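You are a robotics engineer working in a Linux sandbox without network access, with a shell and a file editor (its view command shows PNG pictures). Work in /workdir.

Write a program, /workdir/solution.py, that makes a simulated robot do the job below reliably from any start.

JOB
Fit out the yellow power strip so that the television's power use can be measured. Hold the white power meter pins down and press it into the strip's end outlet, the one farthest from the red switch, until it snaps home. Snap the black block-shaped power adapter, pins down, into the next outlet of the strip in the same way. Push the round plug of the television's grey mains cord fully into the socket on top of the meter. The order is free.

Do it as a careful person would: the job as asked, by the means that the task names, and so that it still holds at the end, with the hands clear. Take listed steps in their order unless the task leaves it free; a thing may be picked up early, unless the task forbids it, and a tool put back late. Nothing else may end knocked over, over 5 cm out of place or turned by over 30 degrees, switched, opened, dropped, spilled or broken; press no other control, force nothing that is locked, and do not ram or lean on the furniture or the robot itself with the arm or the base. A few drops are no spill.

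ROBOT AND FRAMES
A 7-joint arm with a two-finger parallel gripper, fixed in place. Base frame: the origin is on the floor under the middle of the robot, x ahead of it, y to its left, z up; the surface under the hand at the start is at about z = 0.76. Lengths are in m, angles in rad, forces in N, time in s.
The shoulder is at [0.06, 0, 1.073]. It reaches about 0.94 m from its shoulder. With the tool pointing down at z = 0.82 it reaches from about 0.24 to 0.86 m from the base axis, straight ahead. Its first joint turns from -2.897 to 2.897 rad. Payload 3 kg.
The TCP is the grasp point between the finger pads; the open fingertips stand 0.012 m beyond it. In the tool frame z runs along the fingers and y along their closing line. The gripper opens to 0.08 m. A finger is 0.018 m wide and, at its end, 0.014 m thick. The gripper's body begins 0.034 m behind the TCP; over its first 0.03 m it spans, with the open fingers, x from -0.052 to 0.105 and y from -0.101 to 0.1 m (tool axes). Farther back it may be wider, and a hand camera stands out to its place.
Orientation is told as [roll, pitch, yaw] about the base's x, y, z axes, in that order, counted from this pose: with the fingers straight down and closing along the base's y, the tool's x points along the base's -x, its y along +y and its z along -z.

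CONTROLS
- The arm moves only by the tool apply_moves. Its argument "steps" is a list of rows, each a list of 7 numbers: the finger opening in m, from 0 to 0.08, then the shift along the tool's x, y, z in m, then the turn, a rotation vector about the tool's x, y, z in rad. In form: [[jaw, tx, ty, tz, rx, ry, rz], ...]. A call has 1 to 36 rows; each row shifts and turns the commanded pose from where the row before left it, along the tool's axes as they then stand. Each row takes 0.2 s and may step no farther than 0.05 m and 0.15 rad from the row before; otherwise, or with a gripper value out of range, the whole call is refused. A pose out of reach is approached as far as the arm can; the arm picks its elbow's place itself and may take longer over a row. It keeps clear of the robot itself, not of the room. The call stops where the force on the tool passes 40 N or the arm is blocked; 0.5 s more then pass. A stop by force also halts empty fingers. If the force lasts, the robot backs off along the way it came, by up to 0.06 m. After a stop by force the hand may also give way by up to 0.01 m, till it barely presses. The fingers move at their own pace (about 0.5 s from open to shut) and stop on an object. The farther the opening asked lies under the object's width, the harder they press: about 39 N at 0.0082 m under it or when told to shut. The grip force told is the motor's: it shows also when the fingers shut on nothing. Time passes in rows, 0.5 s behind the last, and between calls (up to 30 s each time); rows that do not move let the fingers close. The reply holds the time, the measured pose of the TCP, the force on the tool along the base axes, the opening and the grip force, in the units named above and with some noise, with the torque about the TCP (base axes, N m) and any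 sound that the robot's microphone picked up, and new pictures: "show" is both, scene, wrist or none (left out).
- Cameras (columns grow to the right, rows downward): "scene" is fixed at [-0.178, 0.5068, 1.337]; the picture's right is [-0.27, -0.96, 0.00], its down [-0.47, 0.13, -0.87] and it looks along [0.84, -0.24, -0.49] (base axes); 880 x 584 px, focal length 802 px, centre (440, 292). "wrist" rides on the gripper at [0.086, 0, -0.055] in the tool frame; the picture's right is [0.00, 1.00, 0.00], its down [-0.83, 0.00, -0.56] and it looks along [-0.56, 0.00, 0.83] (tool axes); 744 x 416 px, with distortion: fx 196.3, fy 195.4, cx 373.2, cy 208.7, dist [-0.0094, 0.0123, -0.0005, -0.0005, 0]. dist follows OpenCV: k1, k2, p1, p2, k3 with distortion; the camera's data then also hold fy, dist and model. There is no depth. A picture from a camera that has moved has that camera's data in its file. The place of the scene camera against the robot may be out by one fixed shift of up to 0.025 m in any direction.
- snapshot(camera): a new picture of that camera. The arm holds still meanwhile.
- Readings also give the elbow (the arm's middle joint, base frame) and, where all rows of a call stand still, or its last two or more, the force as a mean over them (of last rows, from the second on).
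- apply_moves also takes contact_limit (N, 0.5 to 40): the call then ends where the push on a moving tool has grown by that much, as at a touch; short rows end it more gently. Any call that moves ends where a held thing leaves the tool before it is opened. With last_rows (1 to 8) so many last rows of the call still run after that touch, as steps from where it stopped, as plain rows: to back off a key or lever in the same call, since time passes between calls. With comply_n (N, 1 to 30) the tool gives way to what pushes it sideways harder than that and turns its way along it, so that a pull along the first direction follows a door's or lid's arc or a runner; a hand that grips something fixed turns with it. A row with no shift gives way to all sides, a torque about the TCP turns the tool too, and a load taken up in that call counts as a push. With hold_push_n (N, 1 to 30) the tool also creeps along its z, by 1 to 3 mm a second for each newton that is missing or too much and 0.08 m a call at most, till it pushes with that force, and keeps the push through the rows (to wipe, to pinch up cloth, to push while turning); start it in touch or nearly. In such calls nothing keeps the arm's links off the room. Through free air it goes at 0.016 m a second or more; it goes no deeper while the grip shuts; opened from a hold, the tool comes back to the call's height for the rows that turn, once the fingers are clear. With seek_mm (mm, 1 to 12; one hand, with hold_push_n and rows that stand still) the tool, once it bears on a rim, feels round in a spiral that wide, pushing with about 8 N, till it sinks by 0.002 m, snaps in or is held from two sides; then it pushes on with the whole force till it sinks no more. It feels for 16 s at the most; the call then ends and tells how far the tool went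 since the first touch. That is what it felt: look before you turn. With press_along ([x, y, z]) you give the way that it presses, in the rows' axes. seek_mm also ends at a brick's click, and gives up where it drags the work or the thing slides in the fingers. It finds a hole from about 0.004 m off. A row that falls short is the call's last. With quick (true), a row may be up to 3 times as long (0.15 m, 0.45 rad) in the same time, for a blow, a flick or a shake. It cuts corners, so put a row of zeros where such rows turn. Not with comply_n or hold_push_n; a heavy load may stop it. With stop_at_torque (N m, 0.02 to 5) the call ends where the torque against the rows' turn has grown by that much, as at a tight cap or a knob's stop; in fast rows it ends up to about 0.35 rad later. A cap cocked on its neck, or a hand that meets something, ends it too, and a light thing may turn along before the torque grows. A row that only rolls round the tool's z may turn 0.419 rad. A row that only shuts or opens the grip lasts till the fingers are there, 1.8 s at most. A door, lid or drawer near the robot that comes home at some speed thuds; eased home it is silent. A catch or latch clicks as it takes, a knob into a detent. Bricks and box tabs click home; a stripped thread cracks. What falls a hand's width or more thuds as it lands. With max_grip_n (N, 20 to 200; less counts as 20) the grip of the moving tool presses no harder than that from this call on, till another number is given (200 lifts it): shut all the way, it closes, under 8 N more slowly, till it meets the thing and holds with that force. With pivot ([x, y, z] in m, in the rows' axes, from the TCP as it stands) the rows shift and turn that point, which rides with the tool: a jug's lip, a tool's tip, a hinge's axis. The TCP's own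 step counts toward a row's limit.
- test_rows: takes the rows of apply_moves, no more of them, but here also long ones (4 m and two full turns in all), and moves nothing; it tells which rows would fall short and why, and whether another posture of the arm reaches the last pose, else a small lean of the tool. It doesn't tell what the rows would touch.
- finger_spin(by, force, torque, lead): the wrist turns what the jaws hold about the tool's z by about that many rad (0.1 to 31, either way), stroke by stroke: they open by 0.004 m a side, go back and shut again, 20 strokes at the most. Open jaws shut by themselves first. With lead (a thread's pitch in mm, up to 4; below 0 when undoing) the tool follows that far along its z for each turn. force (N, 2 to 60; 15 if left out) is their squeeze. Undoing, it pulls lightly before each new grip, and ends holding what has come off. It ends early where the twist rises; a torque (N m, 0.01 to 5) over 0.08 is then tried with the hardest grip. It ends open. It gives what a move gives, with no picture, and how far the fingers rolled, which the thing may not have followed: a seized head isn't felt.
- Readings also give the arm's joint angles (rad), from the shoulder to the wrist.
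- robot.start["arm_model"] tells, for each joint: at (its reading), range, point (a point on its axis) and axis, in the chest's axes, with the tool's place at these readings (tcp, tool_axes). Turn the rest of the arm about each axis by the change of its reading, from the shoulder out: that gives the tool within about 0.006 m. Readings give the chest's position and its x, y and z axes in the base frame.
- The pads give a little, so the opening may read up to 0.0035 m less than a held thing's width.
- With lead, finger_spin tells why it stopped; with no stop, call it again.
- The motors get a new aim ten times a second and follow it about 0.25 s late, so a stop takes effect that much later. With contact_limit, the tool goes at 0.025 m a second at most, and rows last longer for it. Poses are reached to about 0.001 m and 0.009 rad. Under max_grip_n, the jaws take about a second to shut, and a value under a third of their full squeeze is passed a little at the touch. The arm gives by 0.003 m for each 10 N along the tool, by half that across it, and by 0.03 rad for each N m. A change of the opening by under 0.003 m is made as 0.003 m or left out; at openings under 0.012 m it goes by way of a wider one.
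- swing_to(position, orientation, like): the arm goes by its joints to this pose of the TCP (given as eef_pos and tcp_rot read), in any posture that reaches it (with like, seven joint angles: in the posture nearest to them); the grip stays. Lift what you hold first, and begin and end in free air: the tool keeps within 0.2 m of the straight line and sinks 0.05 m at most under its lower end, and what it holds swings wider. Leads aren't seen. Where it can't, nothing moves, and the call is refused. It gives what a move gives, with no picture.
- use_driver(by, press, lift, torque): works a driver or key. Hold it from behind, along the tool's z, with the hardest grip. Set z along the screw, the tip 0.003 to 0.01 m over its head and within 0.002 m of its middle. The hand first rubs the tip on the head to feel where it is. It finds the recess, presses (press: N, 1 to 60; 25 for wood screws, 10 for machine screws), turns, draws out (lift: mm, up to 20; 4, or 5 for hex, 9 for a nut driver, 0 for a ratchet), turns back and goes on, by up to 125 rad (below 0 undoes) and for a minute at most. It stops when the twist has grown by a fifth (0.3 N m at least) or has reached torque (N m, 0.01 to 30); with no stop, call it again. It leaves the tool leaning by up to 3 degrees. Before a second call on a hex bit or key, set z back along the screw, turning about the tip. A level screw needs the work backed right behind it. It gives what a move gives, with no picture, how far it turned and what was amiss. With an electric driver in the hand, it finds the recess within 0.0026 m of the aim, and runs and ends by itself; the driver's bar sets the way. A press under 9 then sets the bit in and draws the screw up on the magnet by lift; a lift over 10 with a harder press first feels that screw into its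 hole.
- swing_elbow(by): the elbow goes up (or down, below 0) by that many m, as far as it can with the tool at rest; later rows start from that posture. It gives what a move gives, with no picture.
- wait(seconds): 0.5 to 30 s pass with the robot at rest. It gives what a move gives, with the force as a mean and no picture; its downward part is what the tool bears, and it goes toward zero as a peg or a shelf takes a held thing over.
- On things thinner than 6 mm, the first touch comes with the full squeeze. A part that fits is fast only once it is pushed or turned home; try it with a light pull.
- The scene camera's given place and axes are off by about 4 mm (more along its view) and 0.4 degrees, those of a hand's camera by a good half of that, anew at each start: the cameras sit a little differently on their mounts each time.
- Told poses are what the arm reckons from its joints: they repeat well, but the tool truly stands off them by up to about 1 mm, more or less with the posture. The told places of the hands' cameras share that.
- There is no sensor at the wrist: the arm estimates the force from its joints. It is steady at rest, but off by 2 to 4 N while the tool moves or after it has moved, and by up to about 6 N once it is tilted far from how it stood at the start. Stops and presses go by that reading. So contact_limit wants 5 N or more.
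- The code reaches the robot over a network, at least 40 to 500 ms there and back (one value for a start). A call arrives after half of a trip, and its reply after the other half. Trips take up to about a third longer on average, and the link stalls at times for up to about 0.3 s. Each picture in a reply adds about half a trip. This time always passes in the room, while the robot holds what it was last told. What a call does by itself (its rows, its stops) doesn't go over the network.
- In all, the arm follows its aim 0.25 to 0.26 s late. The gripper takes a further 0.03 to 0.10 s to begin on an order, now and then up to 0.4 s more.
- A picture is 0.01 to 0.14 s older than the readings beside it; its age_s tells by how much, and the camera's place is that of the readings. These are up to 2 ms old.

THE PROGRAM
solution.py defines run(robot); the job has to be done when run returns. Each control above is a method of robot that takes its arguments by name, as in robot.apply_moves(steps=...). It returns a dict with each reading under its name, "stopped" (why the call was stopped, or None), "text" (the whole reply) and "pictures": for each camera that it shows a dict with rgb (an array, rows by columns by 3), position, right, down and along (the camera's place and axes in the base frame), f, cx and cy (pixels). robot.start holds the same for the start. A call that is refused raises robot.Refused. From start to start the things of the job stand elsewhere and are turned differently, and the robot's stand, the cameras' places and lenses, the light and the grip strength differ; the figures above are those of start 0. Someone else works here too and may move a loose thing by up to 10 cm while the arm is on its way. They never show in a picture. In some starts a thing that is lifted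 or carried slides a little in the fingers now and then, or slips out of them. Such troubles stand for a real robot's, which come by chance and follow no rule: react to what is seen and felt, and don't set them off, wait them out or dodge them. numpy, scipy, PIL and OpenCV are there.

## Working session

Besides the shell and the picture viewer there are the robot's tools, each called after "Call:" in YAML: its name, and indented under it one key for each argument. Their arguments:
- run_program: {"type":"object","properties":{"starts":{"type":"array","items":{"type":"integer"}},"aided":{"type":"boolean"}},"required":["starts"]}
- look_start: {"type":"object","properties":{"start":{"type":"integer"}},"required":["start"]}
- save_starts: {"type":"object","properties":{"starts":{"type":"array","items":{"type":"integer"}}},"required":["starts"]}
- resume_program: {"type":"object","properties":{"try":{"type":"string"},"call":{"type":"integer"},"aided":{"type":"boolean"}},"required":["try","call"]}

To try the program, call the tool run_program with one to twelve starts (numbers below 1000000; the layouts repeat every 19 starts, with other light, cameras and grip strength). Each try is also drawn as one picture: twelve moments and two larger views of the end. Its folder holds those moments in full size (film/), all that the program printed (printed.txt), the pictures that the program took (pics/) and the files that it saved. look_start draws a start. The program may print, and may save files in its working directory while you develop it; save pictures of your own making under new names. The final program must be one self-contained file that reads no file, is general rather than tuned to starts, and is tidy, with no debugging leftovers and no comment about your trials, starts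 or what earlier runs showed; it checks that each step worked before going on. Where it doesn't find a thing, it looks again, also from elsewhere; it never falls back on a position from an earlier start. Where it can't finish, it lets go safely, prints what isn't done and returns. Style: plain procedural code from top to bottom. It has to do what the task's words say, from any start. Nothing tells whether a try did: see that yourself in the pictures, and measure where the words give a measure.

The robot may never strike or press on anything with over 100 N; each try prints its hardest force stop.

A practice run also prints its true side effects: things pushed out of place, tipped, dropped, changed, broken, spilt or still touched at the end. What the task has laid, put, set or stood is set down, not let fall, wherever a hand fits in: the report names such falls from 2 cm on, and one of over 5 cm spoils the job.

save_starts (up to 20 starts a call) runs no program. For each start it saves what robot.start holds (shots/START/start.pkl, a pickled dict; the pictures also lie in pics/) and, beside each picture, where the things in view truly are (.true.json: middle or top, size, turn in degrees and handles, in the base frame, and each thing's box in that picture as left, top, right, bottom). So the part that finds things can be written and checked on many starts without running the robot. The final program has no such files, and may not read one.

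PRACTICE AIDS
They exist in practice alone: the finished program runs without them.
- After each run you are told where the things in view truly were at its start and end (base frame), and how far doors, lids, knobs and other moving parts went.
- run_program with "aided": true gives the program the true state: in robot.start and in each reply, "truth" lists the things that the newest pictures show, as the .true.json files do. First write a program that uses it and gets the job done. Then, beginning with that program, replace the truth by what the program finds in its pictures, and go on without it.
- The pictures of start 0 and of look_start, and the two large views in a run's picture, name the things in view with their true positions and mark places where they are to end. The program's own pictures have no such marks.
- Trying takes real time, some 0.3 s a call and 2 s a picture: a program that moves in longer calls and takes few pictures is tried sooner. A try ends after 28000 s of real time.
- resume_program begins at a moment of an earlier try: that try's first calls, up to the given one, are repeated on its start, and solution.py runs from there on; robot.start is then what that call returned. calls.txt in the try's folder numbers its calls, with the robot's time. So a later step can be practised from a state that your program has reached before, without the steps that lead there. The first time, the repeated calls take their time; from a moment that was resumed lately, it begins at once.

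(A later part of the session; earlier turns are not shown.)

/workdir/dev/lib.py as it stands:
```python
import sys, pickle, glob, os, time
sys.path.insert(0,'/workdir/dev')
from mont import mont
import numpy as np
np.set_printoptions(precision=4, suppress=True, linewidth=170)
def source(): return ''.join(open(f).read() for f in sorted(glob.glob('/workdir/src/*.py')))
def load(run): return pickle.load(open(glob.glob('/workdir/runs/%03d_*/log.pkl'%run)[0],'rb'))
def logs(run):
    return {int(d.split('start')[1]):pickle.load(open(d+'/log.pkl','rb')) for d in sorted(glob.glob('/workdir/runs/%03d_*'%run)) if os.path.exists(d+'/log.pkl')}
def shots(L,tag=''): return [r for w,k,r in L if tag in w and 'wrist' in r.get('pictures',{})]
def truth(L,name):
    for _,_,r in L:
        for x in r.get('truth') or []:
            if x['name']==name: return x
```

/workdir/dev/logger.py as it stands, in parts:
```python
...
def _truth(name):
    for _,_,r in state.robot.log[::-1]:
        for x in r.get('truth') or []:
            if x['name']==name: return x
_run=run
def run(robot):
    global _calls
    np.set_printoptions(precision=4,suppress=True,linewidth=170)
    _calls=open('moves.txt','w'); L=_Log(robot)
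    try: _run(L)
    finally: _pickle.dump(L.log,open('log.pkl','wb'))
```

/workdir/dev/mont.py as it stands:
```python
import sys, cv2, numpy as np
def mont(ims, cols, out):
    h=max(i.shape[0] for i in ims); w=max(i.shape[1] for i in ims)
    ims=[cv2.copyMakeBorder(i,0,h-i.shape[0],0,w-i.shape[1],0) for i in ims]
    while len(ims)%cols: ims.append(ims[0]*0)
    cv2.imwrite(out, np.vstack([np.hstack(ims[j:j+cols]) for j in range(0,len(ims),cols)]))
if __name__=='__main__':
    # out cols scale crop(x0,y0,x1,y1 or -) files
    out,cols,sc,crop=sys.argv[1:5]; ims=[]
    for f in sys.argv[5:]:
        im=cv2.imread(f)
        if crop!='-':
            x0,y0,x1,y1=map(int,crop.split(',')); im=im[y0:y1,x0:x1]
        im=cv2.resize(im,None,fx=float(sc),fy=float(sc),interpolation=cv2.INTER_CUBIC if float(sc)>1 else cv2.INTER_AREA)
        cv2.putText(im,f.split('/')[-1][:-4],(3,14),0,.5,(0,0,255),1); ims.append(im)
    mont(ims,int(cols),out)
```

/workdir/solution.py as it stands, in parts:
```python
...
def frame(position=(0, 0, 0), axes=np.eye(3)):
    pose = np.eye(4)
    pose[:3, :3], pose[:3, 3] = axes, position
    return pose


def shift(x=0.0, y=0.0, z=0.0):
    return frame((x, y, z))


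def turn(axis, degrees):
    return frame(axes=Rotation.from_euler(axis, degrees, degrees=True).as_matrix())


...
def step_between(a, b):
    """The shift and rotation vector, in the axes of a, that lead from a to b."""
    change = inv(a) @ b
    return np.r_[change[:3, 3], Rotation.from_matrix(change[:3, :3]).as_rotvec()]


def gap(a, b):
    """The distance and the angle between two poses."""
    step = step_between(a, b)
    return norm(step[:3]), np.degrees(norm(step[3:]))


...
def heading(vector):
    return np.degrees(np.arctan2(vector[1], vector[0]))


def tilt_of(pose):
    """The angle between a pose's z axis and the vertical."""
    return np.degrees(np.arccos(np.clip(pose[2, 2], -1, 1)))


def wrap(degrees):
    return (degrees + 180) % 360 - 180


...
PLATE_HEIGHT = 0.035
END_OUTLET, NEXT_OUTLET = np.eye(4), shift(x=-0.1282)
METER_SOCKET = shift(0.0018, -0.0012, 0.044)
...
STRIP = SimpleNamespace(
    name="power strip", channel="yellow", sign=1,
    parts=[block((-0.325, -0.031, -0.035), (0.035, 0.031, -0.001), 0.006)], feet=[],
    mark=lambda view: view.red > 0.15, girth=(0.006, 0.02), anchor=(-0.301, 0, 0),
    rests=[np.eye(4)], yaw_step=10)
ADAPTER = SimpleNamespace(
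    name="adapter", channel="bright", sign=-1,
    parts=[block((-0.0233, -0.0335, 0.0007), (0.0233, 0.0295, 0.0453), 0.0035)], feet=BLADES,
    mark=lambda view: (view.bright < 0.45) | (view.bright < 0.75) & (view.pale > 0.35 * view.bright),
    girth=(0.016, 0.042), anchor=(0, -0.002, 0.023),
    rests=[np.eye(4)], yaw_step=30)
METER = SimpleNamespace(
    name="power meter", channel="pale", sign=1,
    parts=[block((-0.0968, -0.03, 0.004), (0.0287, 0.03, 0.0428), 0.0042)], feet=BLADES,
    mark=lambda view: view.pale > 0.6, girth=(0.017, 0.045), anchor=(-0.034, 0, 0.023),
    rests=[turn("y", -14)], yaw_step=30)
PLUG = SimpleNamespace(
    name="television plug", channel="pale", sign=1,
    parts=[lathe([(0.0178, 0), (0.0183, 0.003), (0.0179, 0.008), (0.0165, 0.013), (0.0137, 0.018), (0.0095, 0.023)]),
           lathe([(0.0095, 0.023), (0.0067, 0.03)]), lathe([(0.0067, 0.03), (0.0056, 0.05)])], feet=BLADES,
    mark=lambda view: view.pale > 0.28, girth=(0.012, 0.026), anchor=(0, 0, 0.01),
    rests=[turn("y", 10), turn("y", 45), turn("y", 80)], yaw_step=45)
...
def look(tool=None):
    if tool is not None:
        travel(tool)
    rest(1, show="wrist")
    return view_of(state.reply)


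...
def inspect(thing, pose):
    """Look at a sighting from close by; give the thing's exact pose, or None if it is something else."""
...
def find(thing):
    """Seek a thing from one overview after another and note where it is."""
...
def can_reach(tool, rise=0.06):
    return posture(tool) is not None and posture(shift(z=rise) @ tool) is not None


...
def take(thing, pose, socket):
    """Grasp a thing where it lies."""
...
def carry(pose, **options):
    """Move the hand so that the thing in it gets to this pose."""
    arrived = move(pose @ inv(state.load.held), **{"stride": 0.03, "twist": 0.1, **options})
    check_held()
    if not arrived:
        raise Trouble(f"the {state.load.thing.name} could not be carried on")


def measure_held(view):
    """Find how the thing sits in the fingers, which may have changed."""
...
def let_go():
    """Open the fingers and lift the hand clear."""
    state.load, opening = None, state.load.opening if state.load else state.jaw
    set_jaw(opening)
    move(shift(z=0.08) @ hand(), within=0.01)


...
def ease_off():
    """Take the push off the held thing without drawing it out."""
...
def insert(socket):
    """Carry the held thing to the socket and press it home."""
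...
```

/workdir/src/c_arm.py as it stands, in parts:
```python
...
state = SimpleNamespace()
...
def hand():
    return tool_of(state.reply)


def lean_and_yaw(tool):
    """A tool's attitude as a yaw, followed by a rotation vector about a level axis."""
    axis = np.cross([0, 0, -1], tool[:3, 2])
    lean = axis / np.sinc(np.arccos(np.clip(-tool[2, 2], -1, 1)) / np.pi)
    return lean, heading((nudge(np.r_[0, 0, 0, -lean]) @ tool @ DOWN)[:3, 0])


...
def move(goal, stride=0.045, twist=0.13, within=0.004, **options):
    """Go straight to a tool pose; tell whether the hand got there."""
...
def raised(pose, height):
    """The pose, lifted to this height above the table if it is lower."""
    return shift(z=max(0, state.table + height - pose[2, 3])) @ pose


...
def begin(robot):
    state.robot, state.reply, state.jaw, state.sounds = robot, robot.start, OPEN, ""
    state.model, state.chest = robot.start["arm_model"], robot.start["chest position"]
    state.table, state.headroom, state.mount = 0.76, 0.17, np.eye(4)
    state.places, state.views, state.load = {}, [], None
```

```bash
cd /workdir; tail -2 runs/015_start2/moves.txt | cut -c1-330; tail -3 runs/015_start2/calls.txt | cut -c1-400;  grep -n "lift\|grip" runs/007_start2/calls.txt | head -3; sed -n 14,18p runs/007_start2/calls.txt | cut -c1-300
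```

```text
39 set_jaw<take {} n4 | t68 p[0.4499, 0.5066, 0.8027] r[ 0.4 -0.7 45.1] F[0.3, -1.4, 1.1] op0.0479 q[ 0.89  0.66  0.02  1.86 -0.01  0.61  0.13]  
40 move<carry<insert {} n2 | t70 p[0.4501, 0.5073, 0.8577] r[ 0.4 -0.7 45.2] F[-0.3, 0.9, 0.1] op0.0 q[ 0.89  0.55  0.03  1.88 -0.02  0.7   0.14] stopped in row 2: the held thing left the tool; the commanded pose is now the measured one 
38 66.8 s apply_moves
39 68.4 s apply_moves
40 69.6 s apply_moves
14 25.5 s apply_moves
15 27.1 s apply_moves
16 28.6 s apply_moves
```

```bash
cd /workdir; cat > src/h_main.py <<'E'
# ---------------------------------------------------------------- the job

def put_down():
    """After a mishap, set down whatever is still in the fingers and lift the hand clear."""
    load = state.load
    if load is not None and state.reply["opening"] > load.width - 0.006:
        tool = load.taken @ inv(load.held)
        if gap(hand(), tool)[0] > 0.015:
            ease_off()
            move(shift(z=0.02) @ hand())
            move(raised(shift(z=0.02) @ tool, hand()[2, 3] - state.table), stride=0.03, twist=0.1)
            move(shift(z=-0.004) @ tool, contact_limit=6)
    let_go()


def socket_for(thing):
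    """Find the socket that the thing belongs in."""
    if thing is not PLUG:
        strip = inspect(STRIP, state.places[STRIP.name])
        state.places[STRIP.name] = strip = find(STRIP) if strip is None else strip
        return strip @ (END_OUTLET if thing is METER else NEXT_OUTLET)
    meter = state.places[METER.name]
    return shift(*meter[:2, 3], state.table + PLATE_HEIGHT) @ turn("z", heading(meter[:3, 0])) @ METER_SOCKET


def is_home(pose, socket):
    offset = step_between(socket, pose)
    print("home?", np.round(offset * [1e3, 1e3, 1e3, 57.3, 57.3, 57.3], 1))
    return norm(offset[:2]) < 0.005 and offset[2] < 0.0016


def plug_in(thing):
    """Get one thing home, starting afresh after each mishap; tell whether that worked."""
    for _ in range(4):
        try:
            pose = find(thing)
            socket = socket_for(thing)
            if is_home(pose, socket):
                return True
            if thing is not PLUG and tilt_of(pose) > 35:
                print("ON ITS SIDE", thing.name, tilt_of(pose))
                return False
            take(thing, pose, socket)
            socket = insert_plug(socket) if thing is PLUG else insert(socket)
            let_go()
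            state.places[thing.name] = socket
            pose = inspect(thing, socket)
            if pose is not None and is_home(pose, socket):
                state.places[thing.name] = pose
                return True
        except Trouble as trouble:
            print(f"Starting afresh: {trouble}.")
            put_down()
    return False


E
python3 - <<'E'
s=open('/workdir/dev/logger.py').read()
s=s.replace("_run=run\n","""import builtins as _b
def print(*a):
    _calls.write('   ## '+' '.join(map(str,a))+'\\n'); _calls.flush()
_run=run
""").replace("    finally:","    except Exception:\n        print(_tb.format_exc()); _b.print('CRASH',_tb.format_exc()[-300:])\n    finally:")
open('/workdir/dev/logger.py','w').write(s)
s=open('/workdir/src/c_arm.py').read()
s=s.replace("state.places, state.views, state.load = {}, [], None","state.places, state.views, state.load, state.calibrated = {}, [], None, False")
open('/workdir/src/c_arm.py','w').write(s)
E
cat > dev/d3.py <<'E'
def tag(t):
    w,k,r=state.robot.log[-1]; state.robot.log[-1]=(t,dict(k,held=state.load.held.copy(),mount=state.mount.copy()),r)
def upright(position,yaw):
    # plug pose standing at position with the tool at this yaw
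    p=frame(position); y=lean_and_yaw(p@inv(state.load.held))[1]
    return p@turn('z',yaw-y)
def insert_plug(socket):
    load=state.load
    carry(shift(z=0.04)@hand()@load.held)
    v=look(); measure_held(v); tag('pins lift')
    az=heading(socket[:3,3]); y=az+np.clip(wrap(lean_and_yaw(hand())[1]-az),-70,70)
    here=(hand()@load.held)[:3,3]
    carry(upright([*here[:2],state.table+0.125],y))
    v=look(); measure_held(v); tag('pins up')
    d=turn('z',y)[:3,0]
    for off in (-0.09,-0.05,0.0):
        carry(upright(socket[:3,3]+d*off+[0,0,0.036],y))
        v=look(); measure_held(v); tag('pins over')
    t=_truth('television plug'); p=hand()@load.held
    print('truth',t,p[:3,3]+p[:3,2]*0.017,tilt_of(p))
    load.held=load.held@turn('z',t['yaw']-heading(p[:3,0]))
    goal=socket@inv(load.held)
    print('goal yaw',lean_and_yaw(goal)[1],can_reach(goal))
    if not can_reach(goal): raise SystemError('unreachable')
    return insert(socket)
def run(robot):
    begin(robot); state.best_lean=20+10*(int(robot.start['eef_pos'][0]*1000)%2)
    find(STRIP)
    for thing in (ADAPTER,METER,PLUG):
        if not plug_in(thing) and thing is METER: break
E
cat > dev/pr.sh <<'E'
#!/bin/bash
# printed lines of a run, compact
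for d in /workdir/runs/$1_start${2:-*}; do echo "=== $(basename $d)"; grep -h '##\|left the tool\|stopped in.*force' $d/moves.txt | sed 's/   ## //; s/  */ /g; s/\[ /[/g; s/^\([0-9]* [a-z_<]*\).*\(stopped.\{40\}\).*/\1 \2/' | grep -v "${3:-^$}" | cut -c1-200; done
E
chmod +x dev/pr.sh; cat src/*.py dev/d3.py dev/logger.py > solution.py
```

```text
(no output)
```

Call:
run_program:
  starts: [2,0,1]
  aided: true

```text
start 2: the program ran to its end; ended at 262 s after 164 calls; force stops 0; side effects: power board was pushed out of place; picture: runs/016_start2/film.png
truly, at the start (base frame, m): second board outlet middle [0.564, 0.57, 0.794], turned -33.0 degrees; right board outlet middle [0.671, 0.5, 0.794], turned -33.0 degrees; television plug middle [0.629, 0.297, 0.793], turned -51.0 degrees; meter outlet middle [0.498, 0.336, 0.82], turned -52.0 degrees; meter reset key middle [0.487, 0.381, 0.81], slid to -0.0 (shut 0.0, open 0.001); meter mode key middle [0.473, 0.4, 0.804], slid to -0.0 (shut 0.0, open 0.001); power meter middle [0.48, 0.359, 0.782], turned -52.0 degrees; power adapter middle [0.45, 0.506, 0.791], turned -45.0 degrees; power board switch middle [0.418, 0.664, 0.796], turned to 12.0 degrees (shut -12.0, open 12.0); power board middle [0.549, 0.579, 0.777], turned -33.0 degrees
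truly, at the end (base frame, m): right board outlet middle [0.719, 0.581, 0.794], turned -20.0 degrees; television plug middle [0.629, 0.297, 0.793], turned -51.0 degrees; meter outlet middle [0.498, 0.338, 0.82], turned -52.0 degrees; power adapter middle [0.598, 0.623, 0.811], turned -21.0 degrees; power board middle [0.583, 0.632, 0.777], turned -20.0 degrees; meter reset key middle [0.487, 0.383, 0.81], slid to -0.0 (shut 0.0, open 0.001); meter mode key middle [0.473, 0.401, 0.804], slid to -0.0 (shut 0.0, open 0.001); power board switch middle [0.437, 0.686, 0.796], turned to 12.0 degrees (shut -12.0, open 12.0); gamepad plug middle [0.826, 0.521, 0.791], turned -91.0 degrees; power meter middle [0.48, 0.36, 0.782], turned -52.0 degrees; gamepad cord middle [0.849, 0.607, 0.767]; phono plug middle [0.787, 0.73, 0.765], turned -32.0 degrees; coiled av lead middle [0.515, 0.808, 0.806], turned -53.0 degrees; phono plug middle [0.802, 0.75, 0.765], turned -26.0 degrees; adapter cord middle [0.854, 0.707, 0.77]; console power switch middle [0.933, 0.434, 0.832], slid to 0.012 (shut 0.0, open 0.012)
truly, parts that move: meter reset key slides from 0 (shut) to 1 (open) mm: -0 at the start, -0 to -0 on the way, -0 at the end; meter mode key slides from 0 (shut) to 1 (open) mm: -0 at the start, -0 to -0 on the way, -0 at the end; power board switch turns from -12 (shut) to 12 (open) degrees: 12 at the start, 12 to 12 on the way, 12 at the end; console power switch slides from 0 (shut) to 12 (open) mm: 12 at the start, 12 to 12 on the way, 12 at the end; console reset button slides from 0 (shut) to 3 (open) mm: -0 at the start, -0 to -0 on the way, -0 at the end; universal remote mute key slides from 0 (shut) to 1 (open) mm: -0 at the start, -0 to -0 on the way, -0 at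 the end; universal remote louder key slides from 0 (shut) to 1 (open) mm: -0 at the start, -0 to -0 on the way, -0 at the end

start 0: the program ran to its end; ended at 204 s after 117 calls; force stops 0; side effects: power meter tipped; power board was pushed out of place; picture: runs/016_start0/film.png
truly, at the start (base frame, m): second board outlet middle [0.493, 0.57, 0.794], turned -33.0 degrees; right board outlet middle [0.6, 0.5, 0.794], turned -33.0 degrees; television plug middle [0.625, 0.359, 0.783], turned 152.0 degrees; meter outlet middle [0.427, 0.337, 0.82], turned -52.0 degrees; meter reset key middle [0.416, 0.382, 0.81], slid to -0.0 (shut 0.0, open 0.001); meter mode key middle [0.402, 0.4, 0.804], slid to -0.0 (shut 0.0, open 0.001); power meter middle [0.409, 0.359, 0.782], turned -52.0 degrees; power adapter middle [0.379, 0.506, 0.791], turned -45.0 degrees; power board middle [0.478, 0.579, 0.777], turned -33.0 degrees
truly, at the end (base frame, m): right board outlet middle [0.648, 0.587, 0.794], turned -18.0 degrees; television plug middle [0.626, 0.36, 0.784], turned 153.0 degrees; power meter middle [0.457, 0.432, 0.79], turned -52.0 degrees
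truly, parts that move: meter reset key slides from 0 (shut) to 1 (open) mm: -0 at the start, -0 to -0 on the way, -0 at the end; meter mode key slides from 0 (shut) to 1 (open) mm: -0 at the start, -0 to -0 on the way, -0 at the end; power board switch turns from -12 (shut) to 12 (open) degrees: 12 at the start, 12 to 12 on the way, 12 at the end; console power switch slides from 0 (shut) to 12 (open) mm: 12 at the start, 12 to 12 on the way, 12 at the end; console reset button slides from 0 (shut) to 3 (open) mm: -0 at the start, -0 to -0 on the way, -0 at the end

start 1: the program ran to its end; ended at 301 s after 141 calls; force stops 0; side effects: none; picture: runs/016_start1/film.png
truly, at the start (base frame, m): second board outlet middle [0.493, 0.57, 0.794], turned -33.0 degrees; right board outlet middle [0.6, 0.5, 0.794], turned -33.0 degrees; television plug middle [0.587, 0.216, 0.786], turned -72.0 degrees; meter outlet middle [0.427, 0.336, 0.82], turned -52.0 degrees; meter reset key middle [0.416, 0.381, 0.81], slid to -0.0 (shut 0.0, open 0.001); power meter middle [0.409, 0.359, 0.782], turned -52.0 degrees; meter mode key middle [0.402, 0.4, 0.804], slid to -0.0 (shut 0.0, open 0.001); light pen plug middle [0.732, 0.168, 0.767], turned 45.0 degrees
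truly, at the end (base frame, m): second board outlet middle [0.493, 0.57, 0.794], turned -33.0 degrees; right board outlet middle [0.6, 0.5, 0.794], turned -33.0 degrees; television plug middle [0.587, 0.216, 0.786], turned -72.0 degrees; meter outlet middle [0.427, 0.336, 0.82], turned -52.0 degrees
truly, parts that move: meter reset key slides from 0 (shut) to 1 (open) mm: -0 at the start, -0 to -0 on the way, -0 at the end; meter mode key slides from 0 (shut) to 1 (open) mm: -0 at the start, -0 to -0 on the way, -0 at the end; power board switch turns from -12 (shut) to 12 (open) degrees: 12 at the start, 12 to 12 on the way, 12 at the end; universal remote mute key slides from 0 (shut) to 1 (open) mm: -0 at the start, -0 to -0 on the way, -0 at the end; universal remote louder key slides from 0 (shut) to 1 (open) mm: -0 at the start, -0 to -0 on the way, -0 at the end; universal remote right key slides from 0 (shut) to 1 (open) mm: -0 at the start, -0 to -0 on the way, -0 at the end; console power switch slides from 0 (shut) to 12 (open) mm: 12 at the start, 12 to 12 on the way, 12 at the end; console reset button slides from 0 (shut) to 3 (open) mm: -0 at the start, -0 to -0 on the way, -0 at the end
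CRASH me not in('send','rest','run','_run','<module>','<lambda>'))
           ~~~~~~~~~~~~^^
Refused: it found no way there; nothing moved
```

```bash
cd /workdir; dev/pr.sh 016
```

```text
=== 016_start0
inspect adapter 0.86
home? [-60. -112.8 -19.9 0.7 -0.4 -12. ]
grip cost 17 tool 45.0 1 theta 0
unmoved 0.97 [-0. -0. 0. -18. 2. 0.]
unmoved 0.98 [-0. 0. 1. 3. 6. 4.]
held 0.79 [0.5 0.3 0.2 0.4 -0.4 0.1]
held 0.68 [0.2 0.4 -0.9 -0.1 0.9 0.1]
socket [-0. -0.4 0. 0. 0. 0.2]
aim [-0.1 -0. 19.8 -0.1 0.1 0.1]
49 lower<feel_in<insert<plug_in stopped in row 6: the force on the tool changed
touch 11.2 stopped in row 6: the force on the tool changed by as much as was asked; the commanded pose now lies on the row's line, as far along as the tool got
50 lower<press_home<insert<plug_in stopped in row 13: the force on the tool change
press 26 3.8 [0.6, 4.2, -0.3]
53 lower<press_home<insert<plug_in stopped in row 10: the force on the tool change
press 32 snap 0.2 [-0.6, 1.0, 1.0]
inspect adapter 0.77
home? [-0.2 -0.7 0.5 0.3 0.1 -0.3]
inspect power meter 0.95
home? [-48.2 -232.6 -17. -2.4 -14.6 -18.9]
grip cost 41 tool 128.0 15 theta 0
unmoved 0.98 [1. 0. 0. -0. -3. 1.]
unmoved 0.92 [0. -0. -0. 2. 13. -1.]
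held 0.91 [-0.3 0.4 -0.7 -0.1 0.9 -0.1]
held 0.93 [-0.2 -0.3 0.1 0. 0.2 0.1]
Starting afresh: the socket is no longer where it was.
92 move<put_down<plug_in stopped in row 8: the held thing left the tool;
Starting afresh: there is no place to look from.
inspect power meter 0.45
Starting afresh: there is no place to look from.
Starting afresh: there is no place to look from.
=== 016_start1
inspect adapter 0.86
home? [-60.5 -111.9 -19.9 0.1 -0. -12.3]
grip cost 15 tool 45.0 0 theta 0
unmoved 0.96 [-0. 0. 0. -9. -1. -1.]
unmoved 0.98 [-0. 0. 0. 12. 1. 2.]
held 0.82 [0. -0.1 0.7 0. 0.8 -0. ]
45 move<carry<insert<plug_in stopped in row 6: the held thing left the tool;
Starting afresh: the adapter is not between the fingers.
inspect adapter 0.22
inspect adapter 0.51
inspect adapter 0.25
inspect adapter 0.36
inspect adapter 0.44
inspect adapter 0.43
inspect adapter 0.24
inspect adapter 0.42
inspect adapter 0.37
Traceback (most recent call last):
=== 016_start2
inspect adapter 0.86
home? [-60.2 -112.4 -19.7 0.5 0.1 -12. ]
grip cost 12 tool 45.0 1 theta 0
unmoved 0.97 [0. -0. 0. -13. -6. 1.]
unmoved 0.99 [-0. -0. 0. 5. -3. 4.]
held 0.73 [-0.2 -0.2 1. 0.1 -0.4 0.1]
held 0.7 [0.4 0.5 -0.6 -0.1 1.2 0.1]
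socket [0.4 -0.4 0. 0. 0. 0.2]
aim [0.4 -0. 19.4 0.1 0.2 -0. ]
53 lower<feel_in<insert<plug_in stopped in row 6: the force on the tool changed
touch 11.5 stopped in row 6: the force on the tool changed by as much as was asked; the commanded pose now lies on the row's line, as far along as the tool got
54 lower<press_home<insert<plug_in stopped in row 13: the force on the tool change
press 26 3.9 [2.7, 0.2, 0.2]
57 lower<press_home<insert<plug_in stopped in row 10: the force on the tool change
press 32 snap -0.1 [0.9, 0.7, 1.3]
inspect adapter 0.8
home? [-1.6 0.5 0.2 -0.4 2.3 -0.3]
inspect power meter 1.0
home? [-49.5 -233.5 -17.3 -3.1 -14.7 -19. ]
grip cost 42 tool 128.0 15 theta 0
unmoved 0.98 [1. -0. 0. 10. -0. 1.]
unmoved 0.93 [0. 0. 0. 9. 16. 1.]
held 0.96 [-0.6 0.6 -0.2 -0.2 1.1 0.3]
held 0.93 [-0. 0. -0.1 0.2 0.4 0. ]
Starting afresh: the socket is no longer where it was.
99 move<put_down<plug_in stopped in row 2: the force on the tool changed
inspect power meter 0.99
home? [-114.6 -308.5 -17.2 -4.1 -14.6 -31.1]
Starting afresh: there is no way to take hold of the power meter.
inspect power meter 1.0
home? [-116.4 -308. -17.1 -4.2 -14.6 -31.4]
Starting afresh: there is no way to take hold of the power meter.
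inspect power meter 1.0
home? [-116. -307.8 -17.3 -4.2 -14.5 -31.3]
Starting afresh: there is no way to take hold of the power meter.
```

```bash
cd /workdir; cat > dev/wr.py <<'E'
# wr.py run start cols scale idx... : wrist pictures by log index
from lib import *
import cv2
L=logs(int(sys.argv[1]))[int(sys.argv[2])]; ims=[]
for i in sys.argv[5:]:
    i=int(i)
    while 'wrist' not in L[i][2].get('pictures',{}): i+=1
    im=cv2.resize(L[i][2]['pictures']['wrist']['rgb'][...,::-1],None,fx=float(sys.argv[4]),fy=float(sys.argv[4]),interpolation=cv2.INTER_AREA); cv2.putText(im,str(i),(3,14),0,.5,(0,0,255)); ims.append(im)
mont(ims,int(sys.argv[3]),'/workdir/v/'+os.environ.get('O','a')+'.png')
E
grep -n "^8[4-9]\|^9[0-2]" runs/016_start0/moves.txt | cut -c1-170; python3 dev/wr.py 16 0 2 0.7 86 88; O=b python3 dev/wr.py 16 1 2 0.7 46 55; grep -A1 "^4[3-6]" runs/016_start1/moves.txt | cut -c1-150; tail -22 runs/016_start1/moves.txt | cut -c1-170 | head -8
```

```text
102:84 look<check_unmoved<take<plug_in {'show': 'wrist'} n1 | t149 p[0.4267, 0.3377, 0.804] r[ -0.1  14.6 128.1] F[-0.3, -1.5, 0.1] op0.0799 q[ 0.81  0.39 -0.04  2.34 -0.
104:85 set_jaw<take<plug_in {} n4 | t150 p[0.4268, 0.3377, 0.8039] r[  0.   14.6 128.1] F[-0.1, -1.5, 0.2] op0.0598 q[ 0.81  0.39 -0.04  2.34 -0.52  0.5  -1.  ]  
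105:86 move<carry<insert<plug_in {} n2 | t151 p[0.4265, 0.338, 0.8566] r[  0.1  14.8 128.2] F[-1.7, -1.5, -1.5] op0.0598 q[ 0.78  0.25  0.    2.36 -0.46  0.61 -1.06]  
106:87 look<insert<plug_in {'show': 'wrist'} n1 | t152 p[0.4266, 0.3384, 0.8566] r[  0.   14.8 128.2] F[-1.7, -1.3, -1.1] op0.0598 q[ 0.78  0.26  0.    2.36 -0.46  0.61 -
108:88 move<carry<insert<plug_in {} n8 | t154 p[0.5502, 0.5298, 0.8587] r[  0.1   0.9 147.4] F[-2.5, -2.5, -0.3] op0.0598 q[ 0.66  0.8   0.22  1.45 -0.21  0.92 -1.63]  
109:89 look<insert<plug_in {'show': 'wrist'} n1 | t155 p[0.5505, 0.5295, 0.8586] r[  0.1   0.8 147.3] F[-1.7, -1.3, -1.1] op0.0598 q[ 0.66  0.8   0.22  1.45 -0.21  0.91 -
112:90 ease_off<put_down<plug_in {} n1 | t156 p[0.5506, 0.5294, 0.8586] r[  0.1   0.8 147.3] F[-1.6, -1.3, -1.1] op0.0598 q[ 0.66  0.8   0.22  1.45 -0.21  0.91 -1.63]  
113:91 move<put_down<plug_in {} n1 | t157 p[0.5508, 0.53, 0.8784] r[  0.1   0.8 147. ] F[0.9, -2.0, -1.5] op0.0598 q[ 0.65  0.77  0.22  1.45 -0.21  0.94 -1.63]  
114:92 move<put_down<plug_in {} n8 | t159 p[0.4369, 0.3539, 0.8791] r[  0.   14.5 129.9] F[-0.1, -0.9, 0.5] op0.0 q[ 0.76  0.24  0.04  2.31 -0.43  0.67 -1.12] stopped in 
43 move<carry<insert<plug_in {} n2 | t79 p[0.3787, 0.5053, 0.8585] r[-0.1  0.  44.8] F[0.9, 0.7, -3.0] op0.048 q[ 0.96  0.45  0.04  2.04 -0.04  0.65  
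44 look<insert<plug_in {'show': 'wrist'} n1 | t80 p[0.3788, 0.5056, 0.8585] r[-0.1 -0.1 44.8] F[0.9, 0.8, -2.7] op0.048 q[ 0.96  0.45  0.04  2.04 -0.0
   ## held 0.82 [ 0.  -0.1  0.7  0.   0.8 -0. ]
45 move<carry<insert<plug_in {} n6 | t82 p[0.5199, 0.6125, 0.8592] r[ 0.5  1.  57.4] F[-0.6, 0.1, 0.9] op0.0 q[ 0.89  0.96  0.05  1.12 -0.04  1.07 -0.
   ## Starting afresh: the adapter is not between the fingers.
46 set_jaw<let_go<put_down<plug_in {} n4 | t84 p[0.5203, 0.6125, 0.8591] r[ 0.5  0.9 57.4] F[-0.3, -0.1, 0.7] op0.0701 q[ 0.89  0.97  0.05  1.12 -0.04
47 move<let_go<put_down<plug_in {} n2 | t85 p[0.5201, 0.6126, 0.9393] r[ 0.5  0.9 57.4] F[0.5, -0.6, -1.1] op0.0701 q[ 0.89  0.87  0.06  1.08 -0.04  1
           ~~~~~~~^^^^^^^
  File "solution.py", line 827, in plug_in
    pose = find(thing)
  File "solution.py", line 570, in find
    overview = look(tool_at(place(turn("z", azimuth), (radius, 0, state.table + 0.32)), azimuth + 180, -25))
  File "solution.py", line 311, in look
    travel(tool)
    ~~~~~~^^^^^^
```

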